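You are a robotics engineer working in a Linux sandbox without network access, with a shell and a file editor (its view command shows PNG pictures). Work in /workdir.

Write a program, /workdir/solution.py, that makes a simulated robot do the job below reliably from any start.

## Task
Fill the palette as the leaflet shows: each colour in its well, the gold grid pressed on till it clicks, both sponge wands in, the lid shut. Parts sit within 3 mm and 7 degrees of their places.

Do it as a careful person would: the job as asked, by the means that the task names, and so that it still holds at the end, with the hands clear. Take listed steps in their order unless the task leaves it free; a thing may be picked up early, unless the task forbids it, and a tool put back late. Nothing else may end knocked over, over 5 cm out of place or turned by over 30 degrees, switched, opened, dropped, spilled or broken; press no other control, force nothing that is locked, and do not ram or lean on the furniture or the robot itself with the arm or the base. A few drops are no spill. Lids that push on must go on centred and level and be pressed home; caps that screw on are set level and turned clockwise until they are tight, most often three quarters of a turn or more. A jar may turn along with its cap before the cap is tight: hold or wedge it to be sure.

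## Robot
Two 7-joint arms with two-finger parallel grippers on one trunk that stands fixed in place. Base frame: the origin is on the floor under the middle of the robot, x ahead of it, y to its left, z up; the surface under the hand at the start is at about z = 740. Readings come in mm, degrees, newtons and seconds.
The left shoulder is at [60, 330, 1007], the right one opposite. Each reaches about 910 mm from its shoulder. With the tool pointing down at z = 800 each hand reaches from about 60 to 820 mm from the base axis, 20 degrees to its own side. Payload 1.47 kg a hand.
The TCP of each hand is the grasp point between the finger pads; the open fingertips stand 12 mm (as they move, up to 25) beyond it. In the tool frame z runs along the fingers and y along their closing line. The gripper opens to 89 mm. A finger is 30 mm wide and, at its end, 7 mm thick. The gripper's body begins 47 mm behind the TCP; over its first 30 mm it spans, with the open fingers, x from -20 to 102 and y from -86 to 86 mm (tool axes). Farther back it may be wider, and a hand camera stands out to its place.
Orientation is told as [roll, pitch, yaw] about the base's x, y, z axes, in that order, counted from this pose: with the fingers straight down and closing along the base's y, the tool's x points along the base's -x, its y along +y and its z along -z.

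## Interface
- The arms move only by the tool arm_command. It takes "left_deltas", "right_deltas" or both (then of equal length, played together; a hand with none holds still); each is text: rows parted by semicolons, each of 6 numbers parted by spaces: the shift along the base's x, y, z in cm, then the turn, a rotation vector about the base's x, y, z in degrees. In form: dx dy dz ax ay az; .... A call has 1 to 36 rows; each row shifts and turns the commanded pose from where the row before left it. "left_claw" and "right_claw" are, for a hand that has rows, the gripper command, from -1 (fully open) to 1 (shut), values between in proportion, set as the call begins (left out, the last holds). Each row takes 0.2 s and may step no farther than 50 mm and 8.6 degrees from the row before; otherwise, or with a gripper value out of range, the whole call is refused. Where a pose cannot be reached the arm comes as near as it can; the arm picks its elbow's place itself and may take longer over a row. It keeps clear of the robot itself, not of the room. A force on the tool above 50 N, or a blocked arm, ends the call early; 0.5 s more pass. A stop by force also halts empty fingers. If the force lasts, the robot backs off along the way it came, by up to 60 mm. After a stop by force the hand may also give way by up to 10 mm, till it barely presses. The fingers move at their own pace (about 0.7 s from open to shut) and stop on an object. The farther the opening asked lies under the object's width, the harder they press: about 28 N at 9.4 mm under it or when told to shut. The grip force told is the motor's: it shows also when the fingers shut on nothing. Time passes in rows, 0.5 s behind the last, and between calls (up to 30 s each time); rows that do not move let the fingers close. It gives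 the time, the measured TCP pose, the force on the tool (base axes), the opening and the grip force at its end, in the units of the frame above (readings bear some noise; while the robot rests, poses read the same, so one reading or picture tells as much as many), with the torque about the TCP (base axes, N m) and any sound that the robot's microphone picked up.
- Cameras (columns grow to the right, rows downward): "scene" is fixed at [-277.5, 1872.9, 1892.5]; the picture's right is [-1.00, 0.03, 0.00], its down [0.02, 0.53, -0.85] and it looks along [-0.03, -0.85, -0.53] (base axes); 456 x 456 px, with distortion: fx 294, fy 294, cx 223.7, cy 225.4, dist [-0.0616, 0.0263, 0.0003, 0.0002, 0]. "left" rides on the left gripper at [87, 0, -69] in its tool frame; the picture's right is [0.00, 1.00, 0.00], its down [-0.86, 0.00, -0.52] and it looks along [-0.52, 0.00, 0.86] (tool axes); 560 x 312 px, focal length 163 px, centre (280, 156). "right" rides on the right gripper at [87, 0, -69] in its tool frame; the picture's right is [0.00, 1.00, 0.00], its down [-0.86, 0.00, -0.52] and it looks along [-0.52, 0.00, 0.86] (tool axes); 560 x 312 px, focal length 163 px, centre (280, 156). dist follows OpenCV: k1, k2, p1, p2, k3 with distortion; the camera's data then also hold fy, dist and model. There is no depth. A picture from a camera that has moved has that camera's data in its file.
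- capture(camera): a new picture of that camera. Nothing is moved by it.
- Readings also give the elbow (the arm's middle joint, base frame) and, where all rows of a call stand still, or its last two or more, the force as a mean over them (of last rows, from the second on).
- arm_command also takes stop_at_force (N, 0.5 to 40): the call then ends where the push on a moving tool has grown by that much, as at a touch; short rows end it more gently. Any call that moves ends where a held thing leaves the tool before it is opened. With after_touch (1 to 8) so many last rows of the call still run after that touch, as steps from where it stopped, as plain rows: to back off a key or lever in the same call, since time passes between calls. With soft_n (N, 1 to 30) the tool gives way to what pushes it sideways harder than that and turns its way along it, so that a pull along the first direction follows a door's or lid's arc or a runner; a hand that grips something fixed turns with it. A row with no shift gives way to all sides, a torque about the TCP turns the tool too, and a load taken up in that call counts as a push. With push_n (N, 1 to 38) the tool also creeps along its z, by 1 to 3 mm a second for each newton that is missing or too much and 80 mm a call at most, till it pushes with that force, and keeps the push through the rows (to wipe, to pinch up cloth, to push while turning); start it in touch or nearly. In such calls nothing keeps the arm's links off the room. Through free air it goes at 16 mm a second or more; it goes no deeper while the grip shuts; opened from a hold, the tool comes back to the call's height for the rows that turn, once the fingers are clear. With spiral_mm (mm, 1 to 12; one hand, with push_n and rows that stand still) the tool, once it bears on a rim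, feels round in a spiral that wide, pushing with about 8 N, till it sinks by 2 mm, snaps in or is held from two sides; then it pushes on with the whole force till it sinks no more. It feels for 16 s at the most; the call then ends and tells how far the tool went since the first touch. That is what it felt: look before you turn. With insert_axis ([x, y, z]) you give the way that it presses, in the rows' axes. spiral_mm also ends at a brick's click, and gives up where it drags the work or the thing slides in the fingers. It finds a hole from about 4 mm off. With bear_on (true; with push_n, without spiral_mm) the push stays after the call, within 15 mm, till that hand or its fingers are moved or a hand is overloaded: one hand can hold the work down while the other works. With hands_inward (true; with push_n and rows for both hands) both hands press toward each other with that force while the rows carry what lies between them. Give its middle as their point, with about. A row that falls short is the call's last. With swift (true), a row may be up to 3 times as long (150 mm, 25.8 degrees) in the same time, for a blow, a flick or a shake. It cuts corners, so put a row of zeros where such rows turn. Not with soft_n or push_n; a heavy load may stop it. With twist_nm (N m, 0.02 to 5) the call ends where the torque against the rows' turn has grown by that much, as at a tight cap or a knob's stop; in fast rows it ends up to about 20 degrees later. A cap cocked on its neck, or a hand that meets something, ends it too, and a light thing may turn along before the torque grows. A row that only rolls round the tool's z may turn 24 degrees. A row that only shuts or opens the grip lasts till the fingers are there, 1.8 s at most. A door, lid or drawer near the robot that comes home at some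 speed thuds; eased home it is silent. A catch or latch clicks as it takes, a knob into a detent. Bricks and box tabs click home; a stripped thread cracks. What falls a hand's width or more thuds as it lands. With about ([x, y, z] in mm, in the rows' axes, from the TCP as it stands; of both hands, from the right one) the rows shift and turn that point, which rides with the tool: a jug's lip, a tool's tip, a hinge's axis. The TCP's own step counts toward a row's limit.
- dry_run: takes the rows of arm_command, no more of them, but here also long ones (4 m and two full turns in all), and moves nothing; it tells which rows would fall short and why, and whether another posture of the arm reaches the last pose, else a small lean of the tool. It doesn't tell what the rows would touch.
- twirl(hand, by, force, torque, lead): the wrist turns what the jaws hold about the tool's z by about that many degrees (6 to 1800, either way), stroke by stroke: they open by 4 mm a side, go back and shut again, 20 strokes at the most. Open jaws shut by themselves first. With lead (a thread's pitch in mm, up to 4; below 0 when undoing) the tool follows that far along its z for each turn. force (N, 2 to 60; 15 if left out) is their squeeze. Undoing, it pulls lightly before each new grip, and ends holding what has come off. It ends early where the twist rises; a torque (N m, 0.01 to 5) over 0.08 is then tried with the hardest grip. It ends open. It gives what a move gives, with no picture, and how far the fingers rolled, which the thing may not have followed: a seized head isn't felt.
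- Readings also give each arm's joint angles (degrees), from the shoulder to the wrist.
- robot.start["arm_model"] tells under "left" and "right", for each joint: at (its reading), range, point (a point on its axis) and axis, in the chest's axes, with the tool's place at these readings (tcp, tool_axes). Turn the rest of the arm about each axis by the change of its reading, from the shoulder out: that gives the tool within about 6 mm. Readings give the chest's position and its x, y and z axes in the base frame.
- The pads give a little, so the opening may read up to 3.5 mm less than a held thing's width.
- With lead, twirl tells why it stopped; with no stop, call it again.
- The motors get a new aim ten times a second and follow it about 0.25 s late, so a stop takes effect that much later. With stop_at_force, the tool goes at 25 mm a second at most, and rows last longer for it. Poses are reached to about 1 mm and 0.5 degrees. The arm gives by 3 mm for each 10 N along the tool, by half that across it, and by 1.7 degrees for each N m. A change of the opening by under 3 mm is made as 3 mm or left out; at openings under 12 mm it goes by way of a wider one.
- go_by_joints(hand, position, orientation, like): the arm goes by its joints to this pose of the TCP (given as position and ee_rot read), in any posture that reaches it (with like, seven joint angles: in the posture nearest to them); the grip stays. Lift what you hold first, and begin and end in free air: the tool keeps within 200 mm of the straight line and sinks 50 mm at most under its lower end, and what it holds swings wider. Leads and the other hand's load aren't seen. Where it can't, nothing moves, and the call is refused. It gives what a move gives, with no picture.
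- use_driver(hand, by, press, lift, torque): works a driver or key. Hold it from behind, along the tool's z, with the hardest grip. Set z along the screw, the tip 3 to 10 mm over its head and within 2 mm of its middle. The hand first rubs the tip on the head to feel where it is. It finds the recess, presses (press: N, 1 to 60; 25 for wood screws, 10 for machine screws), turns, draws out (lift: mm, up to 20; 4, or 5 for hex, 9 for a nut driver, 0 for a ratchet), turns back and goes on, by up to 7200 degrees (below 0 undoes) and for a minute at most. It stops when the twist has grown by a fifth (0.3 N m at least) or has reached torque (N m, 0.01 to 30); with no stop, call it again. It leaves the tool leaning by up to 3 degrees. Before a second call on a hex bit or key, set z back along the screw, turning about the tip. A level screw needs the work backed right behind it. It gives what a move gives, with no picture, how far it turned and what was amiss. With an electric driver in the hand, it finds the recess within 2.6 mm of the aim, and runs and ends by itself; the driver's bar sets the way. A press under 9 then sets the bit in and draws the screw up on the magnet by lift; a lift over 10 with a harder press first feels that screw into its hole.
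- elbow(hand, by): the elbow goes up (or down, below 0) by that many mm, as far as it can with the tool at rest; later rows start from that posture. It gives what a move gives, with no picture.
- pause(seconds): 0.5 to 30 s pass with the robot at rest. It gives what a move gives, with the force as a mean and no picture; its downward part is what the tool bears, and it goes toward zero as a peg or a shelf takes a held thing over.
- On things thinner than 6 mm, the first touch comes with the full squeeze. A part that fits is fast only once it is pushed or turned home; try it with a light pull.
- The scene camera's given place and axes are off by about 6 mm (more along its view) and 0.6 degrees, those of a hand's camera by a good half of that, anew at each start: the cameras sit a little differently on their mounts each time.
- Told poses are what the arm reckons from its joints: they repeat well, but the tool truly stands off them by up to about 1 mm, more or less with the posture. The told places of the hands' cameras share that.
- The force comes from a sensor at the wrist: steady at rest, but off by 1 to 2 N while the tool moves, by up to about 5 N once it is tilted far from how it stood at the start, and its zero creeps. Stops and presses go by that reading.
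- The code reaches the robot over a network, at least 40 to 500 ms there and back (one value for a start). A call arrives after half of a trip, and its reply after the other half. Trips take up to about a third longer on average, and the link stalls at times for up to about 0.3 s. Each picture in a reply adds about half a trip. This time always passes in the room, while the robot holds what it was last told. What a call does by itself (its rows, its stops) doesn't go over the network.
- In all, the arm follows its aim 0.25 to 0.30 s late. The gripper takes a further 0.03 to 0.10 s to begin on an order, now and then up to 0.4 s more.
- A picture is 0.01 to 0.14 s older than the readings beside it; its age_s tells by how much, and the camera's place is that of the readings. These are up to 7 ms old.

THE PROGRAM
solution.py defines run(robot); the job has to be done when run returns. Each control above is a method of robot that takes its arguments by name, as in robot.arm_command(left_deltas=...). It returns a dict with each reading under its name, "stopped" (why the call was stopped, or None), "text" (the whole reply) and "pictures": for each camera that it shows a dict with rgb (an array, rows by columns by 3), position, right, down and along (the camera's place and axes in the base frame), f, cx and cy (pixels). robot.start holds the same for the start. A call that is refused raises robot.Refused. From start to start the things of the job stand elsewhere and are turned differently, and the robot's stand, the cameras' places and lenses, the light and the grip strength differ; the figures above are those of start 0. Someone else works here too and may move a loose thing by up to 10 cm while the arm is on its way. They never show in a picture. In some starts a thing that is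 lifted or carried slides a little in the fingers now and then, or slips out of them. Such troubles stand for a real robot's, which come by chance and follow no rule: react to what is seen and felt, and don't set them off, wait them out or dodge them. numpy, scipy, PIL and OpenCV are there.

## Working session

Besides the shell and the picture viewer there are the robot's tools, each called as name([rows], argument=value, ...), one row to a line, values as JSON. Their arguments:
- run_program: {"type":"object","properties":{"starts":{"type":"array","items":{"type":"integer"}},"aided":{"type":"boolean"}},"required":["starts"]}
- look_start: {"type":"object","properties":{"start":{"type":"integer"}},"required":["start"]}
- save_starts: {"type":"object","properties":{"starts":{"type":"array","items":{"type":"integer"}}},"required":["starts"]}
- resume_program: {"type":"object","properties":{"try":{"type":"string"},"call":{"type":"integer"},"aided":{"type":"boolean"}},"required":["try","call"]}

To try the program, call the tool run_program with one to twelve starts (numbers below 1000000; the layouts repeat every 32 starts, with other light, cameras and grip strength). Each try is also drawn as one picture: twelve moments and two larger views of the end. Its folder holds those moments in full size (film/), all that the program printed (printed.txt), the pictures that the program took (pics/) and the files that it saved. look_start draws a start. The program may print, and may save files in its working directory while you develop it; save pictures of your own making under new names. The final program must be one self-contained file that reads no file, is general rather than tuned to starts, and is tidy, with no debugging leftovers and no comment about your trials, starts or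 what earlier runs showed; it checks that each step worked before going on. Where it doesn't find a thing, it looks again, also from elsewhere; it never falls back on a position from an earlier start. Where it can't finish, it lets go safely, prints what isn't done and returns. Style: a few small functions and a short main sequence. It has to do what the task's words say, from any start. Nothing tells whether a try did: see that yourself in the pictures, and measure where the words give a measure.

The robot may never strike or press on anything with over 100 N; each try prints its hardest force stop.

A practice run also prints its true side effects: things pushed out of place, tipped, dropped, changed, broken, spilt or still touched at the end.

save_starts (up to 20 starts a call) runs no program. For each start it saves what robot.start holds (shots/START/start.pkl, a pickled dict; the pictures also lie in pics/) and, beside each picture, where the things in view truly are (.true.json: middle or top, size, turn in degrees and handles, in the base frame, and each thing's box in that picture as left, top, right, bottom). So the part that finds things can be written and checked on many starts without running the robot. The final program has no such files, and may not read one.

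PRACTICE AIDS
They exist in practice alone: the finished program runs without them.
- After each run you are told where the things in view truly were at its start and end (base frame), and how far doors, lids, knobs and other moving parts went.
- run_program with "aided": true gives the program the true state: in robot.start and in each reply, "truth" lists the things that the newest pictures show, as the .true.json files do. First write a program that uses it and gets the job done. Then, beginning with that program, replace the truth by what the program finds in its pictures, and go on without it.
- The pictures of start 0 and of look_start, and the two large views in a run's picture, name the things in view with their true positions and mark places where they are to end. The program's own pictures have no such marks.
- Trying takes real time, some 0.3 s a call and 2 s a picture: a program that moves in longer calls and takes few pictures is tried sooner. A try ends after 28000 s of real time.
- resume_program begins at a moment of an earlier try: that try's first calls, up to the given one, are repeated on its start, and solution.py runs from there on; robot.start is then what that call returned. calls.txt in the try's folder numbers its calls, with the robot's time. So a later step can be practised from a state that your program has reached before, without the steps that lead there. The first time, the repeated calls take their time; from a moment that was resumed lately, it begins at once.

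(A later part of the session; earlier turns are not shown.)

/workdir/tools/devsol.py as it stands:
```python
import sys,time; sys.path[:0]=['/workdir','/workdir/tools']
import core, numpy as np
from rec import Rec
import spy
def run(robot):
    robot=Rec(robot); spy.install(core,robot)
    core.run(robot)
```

run_program(starts=[2000,2001,2002,2003,2004,2005,2006,2007,2008,2009,2010,2011])

```text
start 2000: the program ran to its end; ended at 506 s after 314 calls; force stops 0; side effects: none; picture: runs/039_start2000/film.png
truly, at the start (base frame, mm): cream colour pan middle [511.0, 134.0, 744.0], turned -24.0 degrees; yellow colour pan middle [348.0, -167.0, 744.0], turned 114.0 degrees; orange colour pan middle [420.0, -309.0, 744.0], turned -148.0 degrees; pink colour pan middle [379.0, 66.0, 744.0], turned 169.0 degrees; red colour pan middle [675.0, -85.0, 744.0], turned 63.0 degrees; brown colour pan middle [524.0, -219.0, 744.0], turned 111.0 degrees; green colour pan middle [352.0, -92.0, 744.0], turned 117.0 degrees; blue colour pan middle [342.0, -318.0, 744.0], turned -29.0 degrees; purple colour pan middle [396.0, -12.0, 744.0], turned 98.0 degrees; sponge wand middle [616.0, -272.0, 755.0], turned 153.0 degrees; sponge wand middle [656.0, -292.0, 755.0], turned 153.0 degrees; gold grid middle [365.0, 170.0, 744.0], turned 171.0 degrees; serum bottle middle [476.0, 300.0, 778.0], turned -84.0 degrees; cream jar middle [411.0, 300.0, 760.0], turned -84.0 degrees; balm stick middle [346.0, 300.0, 771.0], turned -84.0 degrees; palette case middle [522.0, -70.0, 754.0], turned -90.0 degrees
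truly, at the end (base frame, mm): cream colour pan middle [574.0, -31.0, 752.0], turned 0.0 degrees; yellow colour pan middle [574.0, -70.0, 752.0], turned 179.0 degrees; orange colour pan middle [574.0, -107.0, 752.0], turned -90.0 degrees; pink colour pan middle [536.0, -31.0, 752.0], turned -180.0 degrees; red colour pan middle [536.0, -69.0, 752.0], turned 180.0 degrees; brown colour pan middle [536.0, -107.0, 752.0], turned 180.0 degrees; green colour pan middle [499.0, -32.0, 752.0], turned -179.0 degrees; blue colour pan middle [499.0, -69.0, 752.0], turned 0.0 degrees; purple colour pan middle [498.0, -107.0, 752.0], turned 89.0 degrees; sponge wand middle [451.0, -70.0, 754.0], turned 180.0 degrees; sponge wand middle [466.0, -70.0, 754.0], turned -180.0 degrees; gold grid middle [537.0, -69.0, 756.0], turned 180.0 degrees; palette lid middle [519.0, -69.0, 762.0], turned to -0.0 degrees (shut 0.0, open 112.0); palette case middle [523.0, -69.0, 754.0], turned -90.0 degrees; balm stick middle [346.0, 300.0, 771.0], turned -84.0 degrees; leaflet middle [822.0, 14.0, 873.0], turned -89.0 degrees
truly, parts that move: palette lid turns from 0 (shut) to 112 (open) degrees: 112 at the start, -0 to 112 on the way, -0 at the end

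start 2001: the program ran to its end; ended at 578 s after 316 calls; force stops 0; side effects: none; picture: runs/039_start2001/film.png
truly, at the start (base frame, mm): yellow colour pan middle [377.0, -175.0, 744.0], turned -126.0 degrees; orange colour pan middle [409.0, -86.0, 744.0], turned -81.0 degrees; pink colour pan middle [520.0, 192.0, 744.0], turned 14.0 degrees; red colour pan middle [628.0, -268.0, 744.0], turned 83.0 degrees; brown colour pan middle [454.0, 100.0, 744.0], turned 23.0 degrees; green colour pan middle [386.0, -401.0, 744.0], turned -95.0 degrees; blue colour pan middle [405.0, 20.0, 744.0], turned 18.0 degrees; purple colour pan middle [754.0, -69.0, 744.0], turned 151.0 degrees; sponge wand middle [497.0, -287.0, 755.0], turned -161.0 degrees; sponge wand middle [539.0, -273.0, 755.0], turned -161.0 degrees; gold grid middle [598.0, 87.0, 744.0], turned -87.0 degrees; balm stick middle [396.0, 250.0, 771.0], turned -84.0 degrees; serum bottle middle [526.0, 250.0, 778.0], turned -84.0 degrees; cream jar middle [461.0, 250.0, 760.0], turned -84.0 degrees; applicator rest middle [517.0, -280.0, 748.0], turned -71.0 degrees; soap carton middle [596.0, 250.0, 765.0], turned -84.0 degrees
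truly, at the end (base frame, mm): cream colour pan middle [624.0, -81.0, 752.0], turned 0.0 degrees; yellow colour pan middle [625.0, -119.0, 752.0], turned -90.0 degrees; orange colour pan middle [624.0, -157.0, 752.0], turned -90.0 degrees; pink colour pan middle [587.0, -81.0, 752.0], turned -90.0 degrees; red colour pan middle [587.0, -119.0, 752.0], turned 90.0 degrees; brown colour pan middle [587.0, -157.0, 752.0], turned 0.0 degrees; green colour pan middle [549.0, -81.0, 752.0], turned 0.0 degrees; blue colour pan middle [549.0, -119.0, 752.0], turned 0.0 degrees; purple colour pan middle [549.0, -158.0, 752.0], turned -180.0 degrees; sponge wand middle [517.0, -120.0, 754.0], turned -180.0 degrees; sponge wand middle [501.0, -119.0, 754.0], turned -180.0 degrees; gold grid middle [587.0, -119.0, 756.0], turned -90.0 degrees; palette lid middle [569.0, -119.0, 762.0], turned to -0.0 degrees (shut 0.0, open 112.0); palette case middle [573.0, -119.0, 754.0], turned -90.0 degrees; applicator rest middle [521.0, -279.0, 748.0], turned -71.0 degrees; leaflet middle [896.0, -147.0, 873.0], turned -92.0 degrees
truly, parts that move: palette lid turns from 0 (shut) to 112 (open) degrees: 112 at the start, -0 to 112 on the way, -0 at the end

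start 2002: the program ran to its end; ended at 518 s after 313 calls; force stops 0; side effects: none; picture: runs/039_start2002/film.png
truly, at the start (base frame, mm): cream colour pan middle [521.0, -256.0, 744.0], turned -43.0 degrees; yellow colour pan middle [443.0, -307.0, 744.0], turned 84.0 degrees; orange colour pan middle [458.0, -387.0, 744.0], turned 144.0 degrees; pink colour pan middle [410.0, 120.0, 744.0], turned 15.0 degrees; red colour pan middle [705.0, -71.0, 744.0], turned 14.0 degrees; brown colour pan middle [330.0, -16.0, 744.0], turned 87.0 degrees; green colour pan middle [390.0, -365.0, 744.0], turned 103.0 degrees; blue colour pan middle [345.0, -99.0, 744.0], turned -114.0 degrees; purple colour pan middle [481.0, 78.0, 744.0], turned -160.0 degrees; sponge wand middle [603.0, -314.0, 755.0], turned -157.0 degrees; sponge wand middle [644.0, -296.0, 755.0], turned -157.0 degrees; gold grid middle [613.0, 159.0, 744.0], turned 55.0 degrees; palette lid middle [631.0, -70.0, 839.0], turned to 112.0 degrees (shut 0.0, open 112.0); palette case middle [522.0, -70.0, 754.0], turned -90.0 degrees; applicator rest middle [623.0, -305.0, 748.0], turned -67.0 degrees; serum bottle middle [476.0, 300.0, 778.0], turned -84.0 degrees
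truly, at the end (base frame, mm): cream colour pan middle [575.0, -31.0, 752.0], turned 0.0 degrees; yellow colour pan middle [575.0, -69.0, 752.0], turned 180.0 degrees; orange colour pan middle [575.0, -107.0, 752.0], turned -180.0 degrees; pink colour pan middle [536.0, -31.0, 752.0], turned 0.0 degrees; red colour pan middle [537.0, -69.0, 752.0], turned 90.0 degrees; brown colour pan middle [536.0, -107.0, 752.0], turned 90.0 degrees; green colour pan middle [498.0, -31.0, 752.0], turned -180.0 degrees; blue colour pan middle [498.0, -69.0, 752.0], turned -90.0 degrees; purple colour pan middle [499.0, -107.0, 752.0], turned -180.0 degrees; sponge wand middle [451.0, -69.0, 754.0], turned 180.0 degrees; sponge wand middle [466.0, -69.0, 754.0], turned -180.0 degrees; gold grid middle [537.0, -69.0, 756.0], turned 90.0 degrees; palette lid middle [519.0, -69.0, 762.0], turned to -0.0 degrees (shut 0.0, open 112.0); palette case middle [523.0, -69.0, 754.0], turned -90.0 degrees; balm stick middle [346.0, 300.0, 771.0], turned -84.0 degrees; gift tray middle [476.0, 460.0, 758.0], turned -90.0 degrees
truly, parts that move: palette lid turns from 0 (shut) to 112 (open) degrees: 112 at the start, -0 to 112 on the way, -0 at the end

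start 2003: the program ran to its end; ended at 636 s after 364 calls; force stops 0; side effects: none; picture: runs/039_start2003/film.png
truly, at the start (base frame, mm): cream colour pan middle [636.0, -192.0, 744.0], turned -51.0 degrees; yellow colour pan middle [491.0, -218.0, 744.0], turned 81.0 degrees; orange colour pan middle [385.0, -305.0, 744.0], turned 35.0 degrees; pink colour pan middle [357.0, 16.0, 744.0], turned 151.0 degrees; red colour pan middle [363.0, -78.0, 744.0], turned -38.0 degrees; brown colour pan middle [401.0, 146.0, 744.0], turned -167.0 degrees; green colour pan middle [362.0, -248.0, 744.0], turned 89.0 degrees; blue colour pan middle [689.0, 52.0, 744.0], turned 92.0 degrees; purple colour pan middle [411.0, 200.0, 744.0], turned -163.0 degrees; sponge wand middle [590.0, -272.0, 755.0], turned 154.0 degrees; sponge wand middle [630.0, -292.0, 755.0], turned 154.0 degrees; gold grid middle [621.0, 169.0, 744.0], turned 32.0 degrees; palette lid middle [631.0, -70.0, 839.0], turned to 112.0 degrees (shut 0.0, open 112.0); palette case middle [522.0, -70.0, 754.0], turned -90.0 degrees; applicator rest middle [609.0, -281.0, 748.0], turned -116.0 degrees; serum bottle middle [476.0, 300.0, 778.0], turned -84.0 degrees
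truly, at the end (base frame, mm): cream colour pan middle [573.0, -31.0, 752.0], turned -88.0 degrees; yellow colour pan middle [575.0, -69.0, 752.0], turned 91.0 degrees; orange colour pan middle [575.0, -107.0, 752.0], turned 91.0 degrees; pink colour pan middle [536.0, -32.0, 752.0], turned -179.0 degrees; red colour pan middle [537.0, -70.0, 752.0], turned 1.0 degrees; brown colour pan middle [537.0, -108.0, 752.0], turned -89.0 degrees; green colour pan middle [498.0, -32.0, 752.0], turned 91.0 degrees; blue colour pan middle [499.0, -71.0, 752.0], turned 1.0 degrees; purple colour pan middle [499.0, -108.0, 752.0], turned 91.0 degrees; sponge wand middle [451.0, -71.0, 754.0], turned 1.0 degrees; sponge wand middle [466.0, -71.0, 754.0], turned -179.0 degrees; gold grid middle [536.0, -70.0, 756.0], turned 1.0 degrees; palette lid middle [519.0, -70.0, 762.0], turned to -0.0 degrees (shut 0.0, open 112.0); palette case middle [523.0, -70.0, 754.0], turned -89.0 degrees; applicator rest middle [610.0, -282.0, 748.0], turned -116.0 degrees; balm stick middle [346.0, 300.0, 771.0], turned -84.0 degrees
truly, parts that move: palette lid turns from 0 (shut) to 112 (open) degrees: 112 at the start, -0 to 112 on the way, -0 at the end
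the cream pan has moved in the fingers
the gold grid does not go in

start 2004: the program ran to its end; ended at 914 s after 435 calls; force stops 0; side effects: none; picture: runs/039_start2004/film.png
truly, at the start (base frame, mm): cream colour pan middle [550.0, 175.0, 744.0], turned -145.0 degrees; yellow colour pan middle [402.0, -163.0, 744.0], turned -160.0 degrees; orange colour pan middle [444.0, 106.0, 744.0], turned -26.0 degrees; pink colour pan middle [565.0, 66.0, 744.0], turned 157.0 degrees; red colour pan middle [403.0, -258.0, 744.0], turned -56.0 degrees; brown colour pan middle [668.0, 199.0, 744.0], turned -88.0 degrees; green colour pan middle [774.0, -112.0, 744.0], turned -175.0 degrees; blue colour pan middle [589.0, -253.0, 744.0], turned 83.0 degrees; purple colour pan middle [394.0, -11.0, 744.0], turned 74.0 degrees; sponge wand middle [657.0, -337.0, 755.0], turned 146.0 degrees; sponge wand middle [694.0, -362.0, 755.0], turned 146.0 degrees; gold grid middle [688.0, 73.0, 744.0], turned 85.0 degrees; balm stick middle [396.0, 250.0, 771.0], turned -84.0 degrees; cream jar middle [461.0, 250.0, 760.0], turned -84.0 degrees; serum bottle middle [526.0, 250.0, 778.0], turned -84.0 degrees; palette lid middle [681.0, -120.0, 839.0], turned to 112.0 degrees (shut 0.0, open 112.0)
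truly, at the end (base frame, mm): cream colour pan middle [624.0, -81.0, 752.0], turned 91.0 degrees; yellow colour pan middle [624.0, -120.0, 752.0], turned -90.0 degrees; orange colour pan middle [625.0, -158.0, 752.0], turned 0.0 degrees; pink colour pan middle [586.0, -81.0, 752.0], turned -180.0 degrees; red colour pan middle [587.0, -119.0, 752.0], turned 0.0 degrees; brown colour pan middle [587.0, -158.0, 752.0], turned 0.0 degrees; green colour pan middle [548.0, -82.0, 752.0], turned -180.0 degrees; blue colour pan middle [549.0, -120.0, 752.0], turned 90.0 degrees; purple colour pan middle [548.0, -158.0, 752.0], turned 90.0 degrees; sponge wand middle [501.0, -121.0, 754.0], turned -180.0 degrees; sponge wand middle [516.0, -120.0, 754.0], turned -180.0 degrees; gold grid middle [587.0, -120.0, 756.0], turned 90.0 degrees; palette lid middle [569.0, -120.0, 762.0], turned to -0.0 degrees (shut 0.0, open 112.0); palette case middle [573.0, -120.0, 754.0], turned -90.0 degrees; applicator rest middle [676.0, -351.0, 748.0], turned -123.0 degrees; leaflet middle [919.0, -121.0, 873.0], turned -91.0 degrees
truly, parts that move: palette lid turns from 0 (shut) to 112 (open) degrees: 112 at the start, -0 to 112 on the way, -0 at the end
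the right hand was stopped in row 21 (right hand): the held thing left the tool
the cream pan has moved in the fingers
the cream pan is not where it was
the purple pan has moved in the fingers
the right hand was stopped in row 4 (right hand): the held thing left the tool

start 2005: the program ran to its end; ended at 597 s after 364 calls; force stops 0; side effects: none; picture: runs/039_start2005/film.png
truly, at the start (base frame, mm): cream colour pan middle [342.0, -16.0, 744.0], turned -98.0 degrees; yellow colour pan middle [441.0, -221.0, 744.0], turned 10.0 degrees; orange colour pan middle [711.0, -120.0, 744.0], turned -4.0 degrees; pink colour pan middle [363.0, -86.0, 744.0], turned 99.0 degrees; red colour pan middle [413.0, -346.0, 744.0], turned -153.0 degrees; brown colour pan middle [680.0, 46.0, 744.0], turned -43.0 degrees; green colour pan middle [367.0, -296.0, 744.0], turned -5.0 degrees; blue colour pan middle [527.0, -251.0, 744.0], turned 0.0 degrees; purple colour pan middle [657.0, -83.0, 744.0], turned 20.0 degrees; sponge wand middle [593.0, -264.0, 755.0], turned -162.0 degrees; sponge wand middle [635.0, -250.0, 755.0], turned -162.0 degrees; gold grid middle [669.0, 177.0, 744.0], turned 91.0 degrees; palette lid middle [631.0, -70.0, 839.0], turned to 112.0 degrees (shut 0.0, open 112.0); palette case middle [522.0, -70.0, 754.0], turned -90.0 degrees; balm stick middle [346.0, 300.0, 771.0], turned -84.0 degrees; serum bottle middle [476.0, 300.0, 778.0], turned -84.0 degrees
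truly, at the end (base frame, mm): cream colour pan middle [575.0, -31.0, 752.0], turned -90.0 degrees; yellow colour pan middle [575.0, -69.0, 752.0], turned 90.0 degrees; orange colour pan middle [575.0, -108.0, 752.0], turned 0.0 degrees; pink colour pan middle [537.0, -31.0, 752.0], turned 90.0 degrees; red colour pan middle [537.0, -69.0, 752.0], turned -90.0 degrees; brown colour pan middle [537.0, -107.0, 752.0], turned -90.0 degrees; green colour pan middle [499.0, -31.0, 752.0], turned 0.0 degrees; blue colour pan middle [499.0, -69.0, 752.0], turned 0.0 degrees; purple colour pan middle [499.0, -107.0, 752.0], turned 0.0 degrees; sponge wand middle [451.0, -70.0, 754.0], turned -180.0 degrees; sponge wand middle [466.0, -69.0, 754.0], turned 180.0 degrees; gold grid middle [537.0, -69.0, 756.0], turned 90.0 degrees; palette lid middle [519.0, -69.0, 762.0], turned to -0.0 degrees (shut 0.0, open 112.0); palette case middle [523.0, -69.0, 754.0], turned -90.0 degrees; applicator rest middle [616.0, -256.0, 748.0], turned -71.0 degrees; balm stick middle [346.0, 300.0, 771.0], turned -84.0 degrees
truly, parts that move: palette lid turns from 0 (shut) to 112 (open) degrees: 112 at the start, -0 to 112 on the way, -0 at the end

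start 2006: the program ran to its end; ended at 502 s after 306 calls; force stops 0; side effects: none; picture: runs/039_start2006/film.png
truly, at the start (base frame, mm): cream colour pan middle [413.0, -315.0, 744.0], turned 46.0 degrees; yellow colour pan middle [542.0, -348.0, 744.0], turned 134.0 degrees; orange colour pan middle [689.0, -299.0, 744.0], turned -53.0 degrees; pink colour pan middle [463.0, 114.0, 744.0], turned 15.0 degrees; red colour pan middle [379.0, -246.0, 744.0], turned 74.0 degrees; brown colour pan middle [312.0, 233.0, 744.0], turned -128.0 degrees; green colour pan middle [359.0, 79.0, 744.0], turned 168.0 degrees; blue colour pan middle [445.0, 65.0, 744.0], turned 87.0 degrees; purple colour pan middle [558.0, 216.0, 744.0], turned -124.0 degrees; sponge wand middle [642.0, -185.0, 755.0], turned 156.0 degrees; sponge wand middle [682.0, -203.0, 755.0], turned 156.0 degrees; gold grid middle [599.0, 98.0, 744.0], turned 95.0 degrees; palette lid middle [631.0, -70.0, 839.0], turned to 112.0 degrees (shut 0.0, open 112.0); palette case middle [522.0, -70.0, 754.0], turned -90.0 degrees; balm stick middle [346.0, 300.0, 771.0], turned -84.0 degrees; serum bottle middle [476.0, 300.0, 778.0], turned -84.0 degrees
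truly, at the end (base frame, mm): cream colour pan middle [575.0, -31.0, 752.0], turned 90.0 degrees; yellow colour pan middle [575.0, -69.0, 752.0], turned -180.0 degrees; orange colour pan middle [574.0, -107.0, 752.0], turned 0.0 degrees; pink colour pan middle [537.0, -31.0, 752.0], turned 90.0 degrees; red colour pan middle [537.0, -69.0, 752.0], turned 90.0 degrees; brown colour pan middle [537.0, -107.0, 752.0], turned 180.0 degrees; green colour pan middle [499.0, -31.0, 752.0], turned -179.0 degrees; blue colour pan middle [499.0, -69.0, 752.0], turned 90.0 degrees; purple colour pan middle [499.0, -107.0, 752.0], turned -180.0 degrees; sponge wand middle [466.0, -69.0, 754.0], turned 0.0 degrees; sponge wand middle [451.0, -70.0, 754.0], turned 180.0 degrees; gold grid middle [537.0, -69.0, 756.0], turned 90.0 degrees; palette lid middle [519.0, -69.0, 762.0], turned to -0.0 degrees (shut 0.0, open 112.0); palette case middle [523.0, -69.0, 754.0], turned -90.0 degrees; applicator rest middle [662.0, -194.0, 748.0], turned -114.0 degrees; balm stick middle [346.0, 300.0, 771.0], turned -84.0 degrees
truly, parts that move: palette lid turns from 0 (shut) to 112 (open) degrees: 112 at the start, -0 to 112 on the way, -0 at the end

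start 2007: the program ran to its end; ended at 507 s after 311 calls; force stops 0; side effects: none; picture: runs/039_start2007/film.png
truly, at the start (base frame, mm): cream colour pan middle [425.0, 76.0, 744.0], turned 49.0 degrees; yellow colour pan middle [439.0, -21.0, 744.0], turned -113.0 degrees; orange colour pan middle [408.0, -246.0, 744.0], turned -61.0 degrees; pink colour pan middle [543.0, -243.0, 744.0], turned -62.0 degrees; red colour pan middle [580.0, -300.0, 744.0], turned 18.0 degrees; brown colour pan middle [713.0, -7.0, 744.0], turned -2.0 degrees; green colour pan middle [776.0, -256.0, 744.0], turned -135.0 degrees; blue colour pan middle [488.0, -80.0, 744.0], turned -46.0 degrees; purple colour pan middle [461.0, -181.0, 744.0], turned 57.0 degrees; sponge wand middle [663.0, -331.0, 755.0], turned -175.0 degrees; sponge wand middle [707.0, -328.0, 755.0], turned -175.0 degrees; gold grid middle [576.0, 69.0, 744.0], turned 87.0 degrees; applicator rest middle [684.0, -330.0, 748.0], turned -85.0 degrees; balm stick middle [446.0, 250.0, 771.0], turned -84.0 degrees; cream jar middle [511.0, 250.0, 760.0], turned -84.0 degrees; palette case middle [622.0, -120.0, 754.0], turned -90.0 degrees
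truly, at the end (base frame, mm): cream colour pan middle [675.0, -81.0, 752.0], turned 90.0 degrees; yellow colour pan middle [675.0, -119.0, 752.0], turned -90.0 degrees; orange colour pan middle [674.0, -158.0, 752.0], turned 0.0 degrees; pink colour pan middle [637.0, -81.0, 752.0], turned 0.0 degrees; red colour pan middle [636.0, -119.0, 752.0], turned 90.0 degrees; brown colour pan middle [637.0, -158.0, 752.0], turned 0.0 degrees; green colour pan middle [598.0, -81.0, 752.0], turned 0.0 degrees; blue colour pan middle [599.0, -119.0, 752.0], turned 0.0 degrees; purple colour pan middle [599.0, -157.0, 752.0], turned 90.0 degrees; sponge wand middle [551.0, -119.0, 754.0], turned 0.0 degrees; sponge wand middle [566.0, -119.0, 754.0], turned 180.0 degrees; gold grid middle [637.0, -119.0, 756.0], turned 90.0 degrees; palette lid middle [619.0, -119.0, 762.0], turned to -0.0 degrees (shut 0.0, open 112.0); palette case middle [623.0, -119.0, 754.0], turned -90.0 degrees; leaflet middle [915.0, -123.0, 873.0], turned -88.0 degrees; applicator rest middle [686.0, -330.0, 748.0], turned -85.0 degrees
truly, parts that move: palette lid turns from 0 (shut) to 112 (open) degrees: 112 at the start, -0 to 112 on the way, -0 at the end

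start 2008: the program ran to its end; ended at 636 s after 360 calls; force stops 0; side effects: none; picture: runs/039_start2008/film.png
truly, at the start (base frame, mm): cream colour pan middle [687.0, 16.0, 744.0], turned -27.0 degrees; yellow colour pan middle [406.0, 98.0, 744.0], turned 91.0 degrees; orange colour pan middle [664.0, -157.0, 744.0], turned -150.0 degrees; pink colour pan middle [370.0, -89.0, 744.0], turned 104.0 degrees; red colour pan middle [401.0, 33.0, 744.0], turned 162.0 degrees; brown colour pan middle [394.0, 155.0, 744.0], turned -117.0 degrees; green colour pan middle [562.0, -267.0, 744.0], turned 175.0 degrees; blue colour pan middle [679.0, 131.0, 744.0], turned -120.0 degrees; purple colour pan middle [440.0, 239.0, 744.0], turned 42.0 degrees; sponge wand middle [450.0, -272.0, 755.0], turned 141.0 degrees; sponge wand middle [484.0, -300.0, 755.0], turned 141.0 degrees; gold grid middle [563.0, 159.0, 744.0], turned 6.0 degrees; applicator rest middle [467.0, -285.0, 748.0], turned -129.0 degrees; palette lid middle [631.0, -70.0, 839.0], turned to 112.0 degrees (shut 0.0, open 112.0); palette case middle [522.0, -70.0, 754.0], turned -90.0 degrees; balm stick middle [346.0, 300.0, 771.0], turned -84.0 degrees
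truly, at the end (base frame, mm): cream colour pan middle [575.0, -31.0, 752.0], turned 0.0 degrees; yellow colour pan middle [575.0, -70.0, 752.0], turned 180.0 degrees; orange colour pan middle [575.0, -107.0, 752.0], turned -90.0 degrees; pink colour pan middle [537.0, -31.0, 752.0], turned 90.0 degrees; red colour pan middle [537.0, -70.0, 752.0], turned 180.0 degrees; brown colour pan middle [537.0, -107.0, 752.0], turned -90.0 degrees; green colour pan middle [499.0, -31.0, 752.0], turned -180.0 degrees; blue colour pan middle [499.0, -69.0, 752.0], turned -180.0 degrees; purple colour pan middle [499.0, -107.0, 752.0], turned 0.0 degrees; sponge wand middle [451.0, -69.0, 754.0], turned 179.0 degrees; sponge wand middle [466.0, -71.0, 754.0], turned -180.0 degrees; gold grid middle [537.0, -69.0, 756.0], turned 0.0 degrees; palette lid middle [519.0, -69.0, 762.0], turned to -0.0 degrees (shut 0.0, open 112.0); palette case middle [523.0, -69.0, 754.0], turned -90.0 degrees; balm stick middle [346.0, 300.0, 771.0], turned -84.0 degrees; applicator rest middle [468.0, -286.0, 748.0], turned -130.0 degrees
truly, parts that move: palette lid turns from 0 (shut) to 112 (open) degrees: 112 at the start, -0 to 112 on the way, -0 at the end

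start 2009: the program ran to its end; ended at 634 s after 332 calls; force stops 0; side effects: none; picture: runs/039_start2009/film.png
truly, at the start (base frame, mm): cream colour pan middle [743.0, -179.0, 744.0], turned 171.0 degrees; yellow colour pan middle [399.0, -260.0, 744.0], turned 113.0 degrees; orange colour pan middle [537.0, -232.0, 744.0], turned 97.0 degrees; pink colour pan middle [419.0, -200.0, 744.0], turned -152.0 degrees; red colour pan middle [746.0, -320.0, 744.0], turned -154.0 degrees; brown colour pan middle [432.0, -23.0, 744.0], turned 168.0 degrees; green colour pan middle [543.0, -412.0, 744.0], turned 50.0 degrees; blue colour pan middle [489.0, 157.0, 744.0], turned -85.0 degrees; purple colour pan middle [415.0, -126.0, 744.0], turned -132.0 degrees; sponge wand middle [617.0, -311.0, 755.0], turned 176.0 degrees; sponge wand middle [661.0, -314.0, 755.0], turned 176.0 degrees; gold grid middle [652.0, 118.0, 744.0], turned 108.0 degrees; palette lid middle [681.0, -120.0, 839.0], turned to 112.0 degrees (shut 0.0, open 112.0); palette case middle [572.0, -120.0, 754.0], turned -90.0 degrees; balm stick middle [396.0, 250.0, 771.0], turned -84.0 degrees; cream jar middle [461.0, 250.0, 760.0], turned -84.0 degrees
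truly, at the end (base frame, mm): cream colour pan middle [625.0, -82.0, 752.0], turned 180.0 degrees; yellow colour pan middle [624.0, -120.0, 752.0], turned 180.0 degrees; orange colour pan middle [625.0, -158.0, 752.0], turned 180.0 degrees; pink colour pan middle [587.0, -82.0, 752.0], turned -91.0 degrees; red colour pan middle [586.0, -120.0, 752.0], turned -90.0 degrees; brown colour pan middle [586.0, -158.0, 752.0], turned 180.0 degrees; green colour pan middle [549.0, -81.0, 752.0], turned 90.0 degrees; blue colour pan middle [549.0, -120.0, 752.0], turned -180.0 degrees; purple colour pan middle [549.0, -158.0, 752.0], turned 180.0 degrees; sponge wand middle [501.0, -120.0, 754.0], turned 180.0 degrees; sponge wand middle [516.0, -120.0, 754.0], turned 180.0 degrees; gold grid middle [587.0, -120.0, 756.0], turned 90.0 degrees; palette lid middle [569.0, -120.0, 762.0], turned to -0.0 degrees (shut 0.0, open 112.0); palette case middle [573.0, -120.0, 754.0], turned -90.0 degrees; applicator rest middle [637.0, -312.0, 748.0], turned -94.0 degrees; leaflet middle [911.0, -131.0, 873.0], turned -93.0 degrees
truly, parts that move: palette lid turns from 0 (shut) to 112 (open) degrees: 112 at the start, -0 to 112 on the way, -0 at the end
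the fingers missed the yellow pan

start 2010: the program ran to its end; ended at 554 s after 322 calls; force stops 0; side effects: none; picture: runs/039_start2010/film.png
truly, at the start (base frame, mm): cream colour pan middle [513.0, 60.0, 744.0], turned 161.0 degrees; yellow colour pan middle [439.0, -12.0, 744.0], turned -127.0 degrees; orange colour pan middle [485.0, -270.0, 744.0], turned 177.0 degrees; pink colour pan middle [493.0, -46.0, 744.0], turned -173.0 degrees; red colour pan middle [793.0, -88.0, 744.0], turned 142.0 degrees; brown colour pan middle [657.0, 63.0, 744.0], turned 175.0 degrees; green colour pan middle [469.0, 218.0, 744.0], turned -81.0 degrees; blue colour pan middle [446.0, 47.0, 744.0], turned 154.0 degrees; purple colour pan middle [431.0, 111.0, 744.0], turned 159.0 degrees; sponge wand middle [731.0, -295.0, 755.0], turned -168.0 degrees; sponge wand middle [775.0, -286.0, 755.0], turned -168.0 degrees; gold grid middle [657.0, 172.0, 744.0], turned 6.0 degrees; balm stick middle [446.0, 300.0, 771.0], turned -84.0 degrees; cream jar middle [511.0, 300.0, 760.0], turned -84.0 degrees; serum bottle middle [576.0, 300.0, 778.0], turned -84.0 degrees; soap carton middle [646.0, 300.0, 765.0], turned -84.0 degrees
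truly, at the end (base frame, mm): cream colour pan middle [675.0, -32.0, 752.0], turned -180.0 degrees; yellow colour pan middle [674.0, -70.0, 752.0], turned -90.0 degrees; orange colour pan middle [674.0, -108.0, 752.0], turned 180.0 degrees; pink colour pan middle [637.0, -32.0, 752.0], turned -180.0 degrees; red colour pan middle [637.0, -71.0, 752.0], turned -90.0 degrees; brown colour pan middle [636.0, -108.0, 752.0], turned -180.0 degrees; green colour pan middle [599.0, -32.0, 752.0], turned 180.0 degrees; blue colour pan middle [599.0, -70.0, 752.0], turned 90.0 degrees; purple colour pan middle [598.0, -109.0, 752.0], turned 90.0 degrees; sponge wand middle [551.0, -70.0, 754.0], turned 180.0 degrees; sponge wand middle [566.0, -71.0, 754.0], turned -180.0 degrees; gold grid middle [637.0, -70.0, 756.0], turned 0.0 degrees; palette lid middle [619.0, -70.0, 762.0], turned to -0.0 degrees (shut 0.0, open 112.0); palette case middle [623.0, -70.0, 754.0], turned -90.0 degrees; applicator rest middle [752.0, -290.0, 748.0], turned -78.0 degrees; balm stick middle [446.0, 300.0, 771.0], turned -84.0 degrees
truly, parts that move: palette lid turns from 0 (shut) to 112 (open) degrees: 112 at the start, -0 to 112 on the way, -0 at the end

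start 2011: the program ran to its end; ended at 874 s after 412 calls; force stops 0; side effects: none; picture: runs/039_start2011/film.png
truly, at the start (base frame, mm): cream colour pan middle [335.0, -50.0, 744.0], turned 29.0 degrees; yellow colour pan middle [517.0, 79.0, 744.0], turned -54.0 degrees; orange colour pan middle [334.0, -152.0, 744.0], turned -117.0 degrees; pink colour pan middle [327.0, 166.0, 744.0], turned 154.0 degrees; red colour pan middle [334.0, -311.0, 744.0], turned -24.0 degrees; brown colour pan middle [630.0, 55.0, 744.0], turned 69.0 degrees; green colour pan middle [693.0, -379.0, 744.0], turned 168.0 degrees; blue colour pan middle [673.0, -17.0, 744.0], turned 51.0 degrees; purple colour pan middle [406.0, 112.0, 744.0], turned -171.0 degrees; sponge wand middle [596.0, -223.0, 755.0], turned -172.0 degrees; sponge wand middle [639.0, -217.0, 755.0], turned -172.0 degrees; gold grid middle [614.0, 187.0, 744.0], turned -103.0 degrees; applicator rest middle [617.0, -220.0, 748.0], turned -82.0 degrees; palette lid middle [631.0, -70.0, 839.0], turned to 112.0 degrees (shut 0.0, open 112.0); palette case middle [522.0, -70.0, 754.0], turned -90.0 degrees; balm stick middle [346.0, 300.0, 771.0], turned -84.0 degrees
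truly, at the end (base frame, mm): cream colour pan middle [575.0, -31.0, 752.0], turned 90.0 degrees; yellow colour pan middle [574.0, -69.0, 752.0], turned 0.0 degrees; orange colour pan middle [574.0, -107.0, 752.0], turned -90.0 degrees; pink colour pan middle [537.0, -31.0, 752.0], turned -180.0 degrees; red colour pan middle [536.0, -69.0, 752.0], turned 1.0 degrees; brown colour pan middle [537.0, -107.0, 752.0], turned -179.0 degrees; green colour pan middle [499.0, -32.0, 752.0], turned -89.0 degrees; blue colour pan middle [498.0, -70.0, 752.0], turned -179.0 degrees; purple colour pan middle [498.0, -108.0, 752.0], turned -180.0 degrees; sponge wand middle [466.0, -70.0, 754.0], turned -180.0 degrees; sponge wand middle [451.0, -70.0, 754.0], turned 1.0 degrees; gold grid middle [536.0, -70.0, 756.0], turned -90.0 degrees; palette lid middle [519.0, -70.0, 762.0], turned to -0.0 degrees (shut 0.0, open 112.0); palette case middle [523.0, -70.0, 754.0], turned -90.0 degrees; applicator rest middle [617.0, -220.0, 748.0], turned -82.0 degrees; balm stick middle [346.0, 300.0, 771.0], turned -84.0 degrees
truly, parts that move: palette lid turns from 0 (shut) to 112 (open) degrees: 112 at the start, -0 to 112 on the way, -0 at the end
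the right hand was stopped in row 10 (right hand): the held thing left the tool
```

```bash
cd /workdir; cp solution.py fallback_v5.py; head -c 1500 runs/039_start2003/calls.txt; echo; grep -c . runs/039_start2003/calls.txt; grep -n -i "spiral\|snap\|click" runs/039_start2003/calls.txt | cut -c1-220
```

```text
1 1.0 s go_by_joints
2 7.6 s arm_command
3 8.8 s go_by_joints
4 10.8 s arm_command
5 12.4 s arm_command
6 12.5 s capture
7 17.6 s arm_command
8 17.6 s capture
9 20.5 s arm_command
10 20.5 s capture
11 23.8 s arm_command
12 23.9 s capture
13 28.8 s arm_command
14 29.7 s go_by_joints
15 33.9 s arm_command
16 35.8 s go_by_joints
17 38.0 s arm_command
18 38.0 s capture
19 41.1 s arm_command
20 41.2 s capture
21 44.2 s arm_command
22 44.3 s capture
23 47.1 s arm_command
24 47.2 s capture
25 49.3 s arm_command
26 49.4 s capture
27 51.2 s arm_command
28 51.3 s capture
29 68.2 s arm_command
30 71.2 s arm_command
31 71.2 s capture
32 72.9 s arm_command
33 76.6 s arm_command
34 77.4 s arm_command
35 78.4 s arm_command
36 79.5 s arm_command
37 80.5 s arm_command
38 82.4 s arm_command
39 83.8 s arm_command
40 91.5 s arm_command
41 95.5 s arm_command
42 96.7 s arm_command
43 96.8 s capture
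44 98.0 s arm_command
45 99.2 s arm_command
46 102.6 s arm_command
47 108.1 s arm_command
48 108.9 s arm_command
49 110.3 s arm_command
50 111.7 s arm_command
51 112.8 s arm_command
52 112.8 s capture
53 114.4 s arm_command
54 117.9 s arm_command
55 118.7 s arm_command
56 119.7 s arm_command
57 120.7 s arm_command
58 121.7 s arm_command
59 123.2 s arm_command
60 124.6 s arm_command
61 127.8 s arm_command
62 129.0 s arm_command
63 129.1 s capture
64 130.2 s arm_command
65 131.1 s arm_command
66 133.9 s arm_command
67 134.7 s arm_command
68 136.5 s arm_command
69 137.9 s arm_command
70 139.2 s arm_command
364
```

View /workdir/runs/039_start2003/film.png

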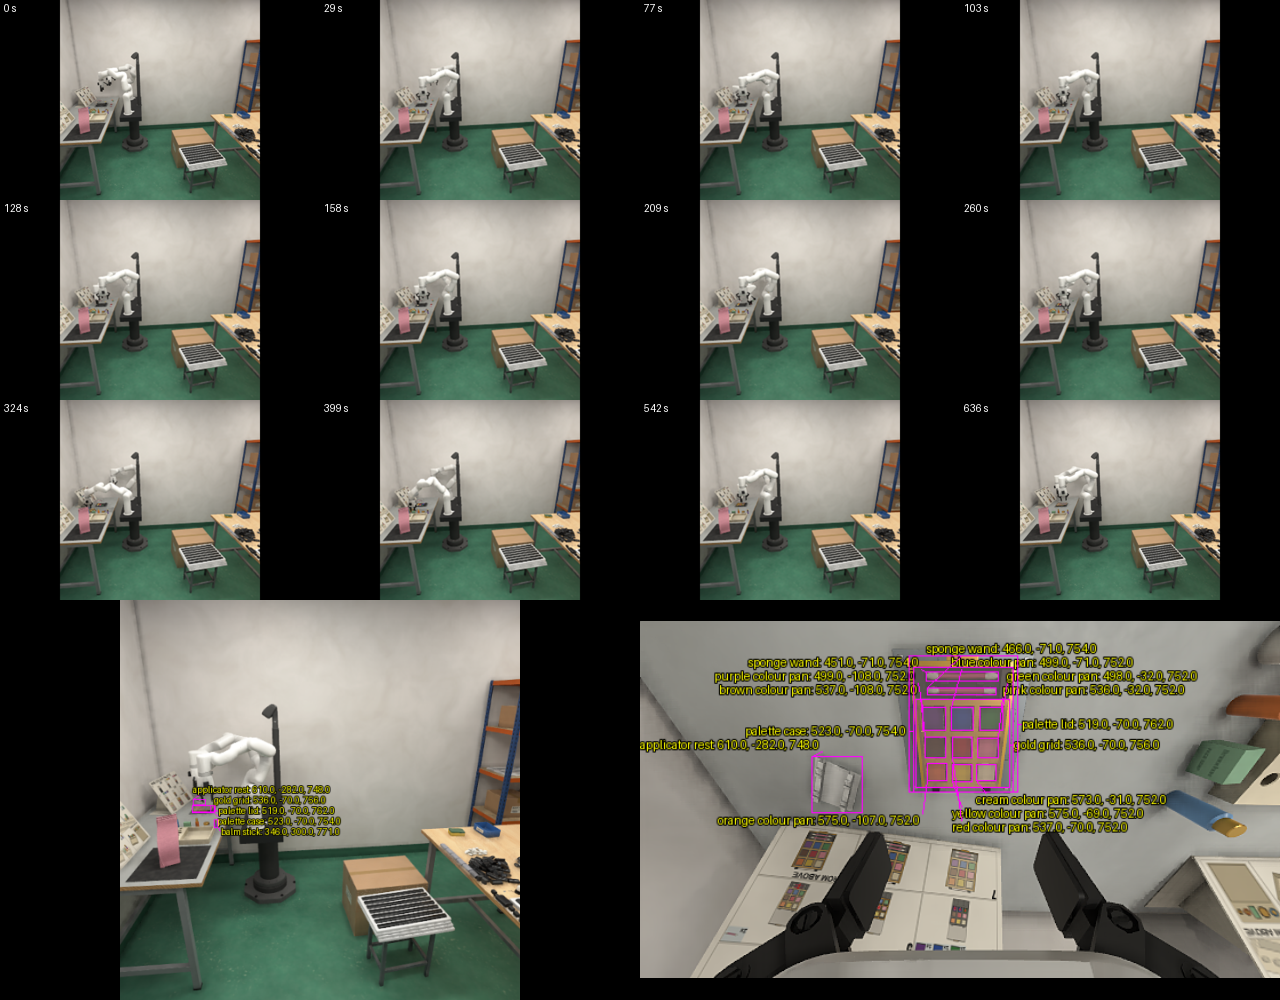

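```bash
cd /workdir; cp tools/devsol.py solution.py
```

```text
(no output)
```

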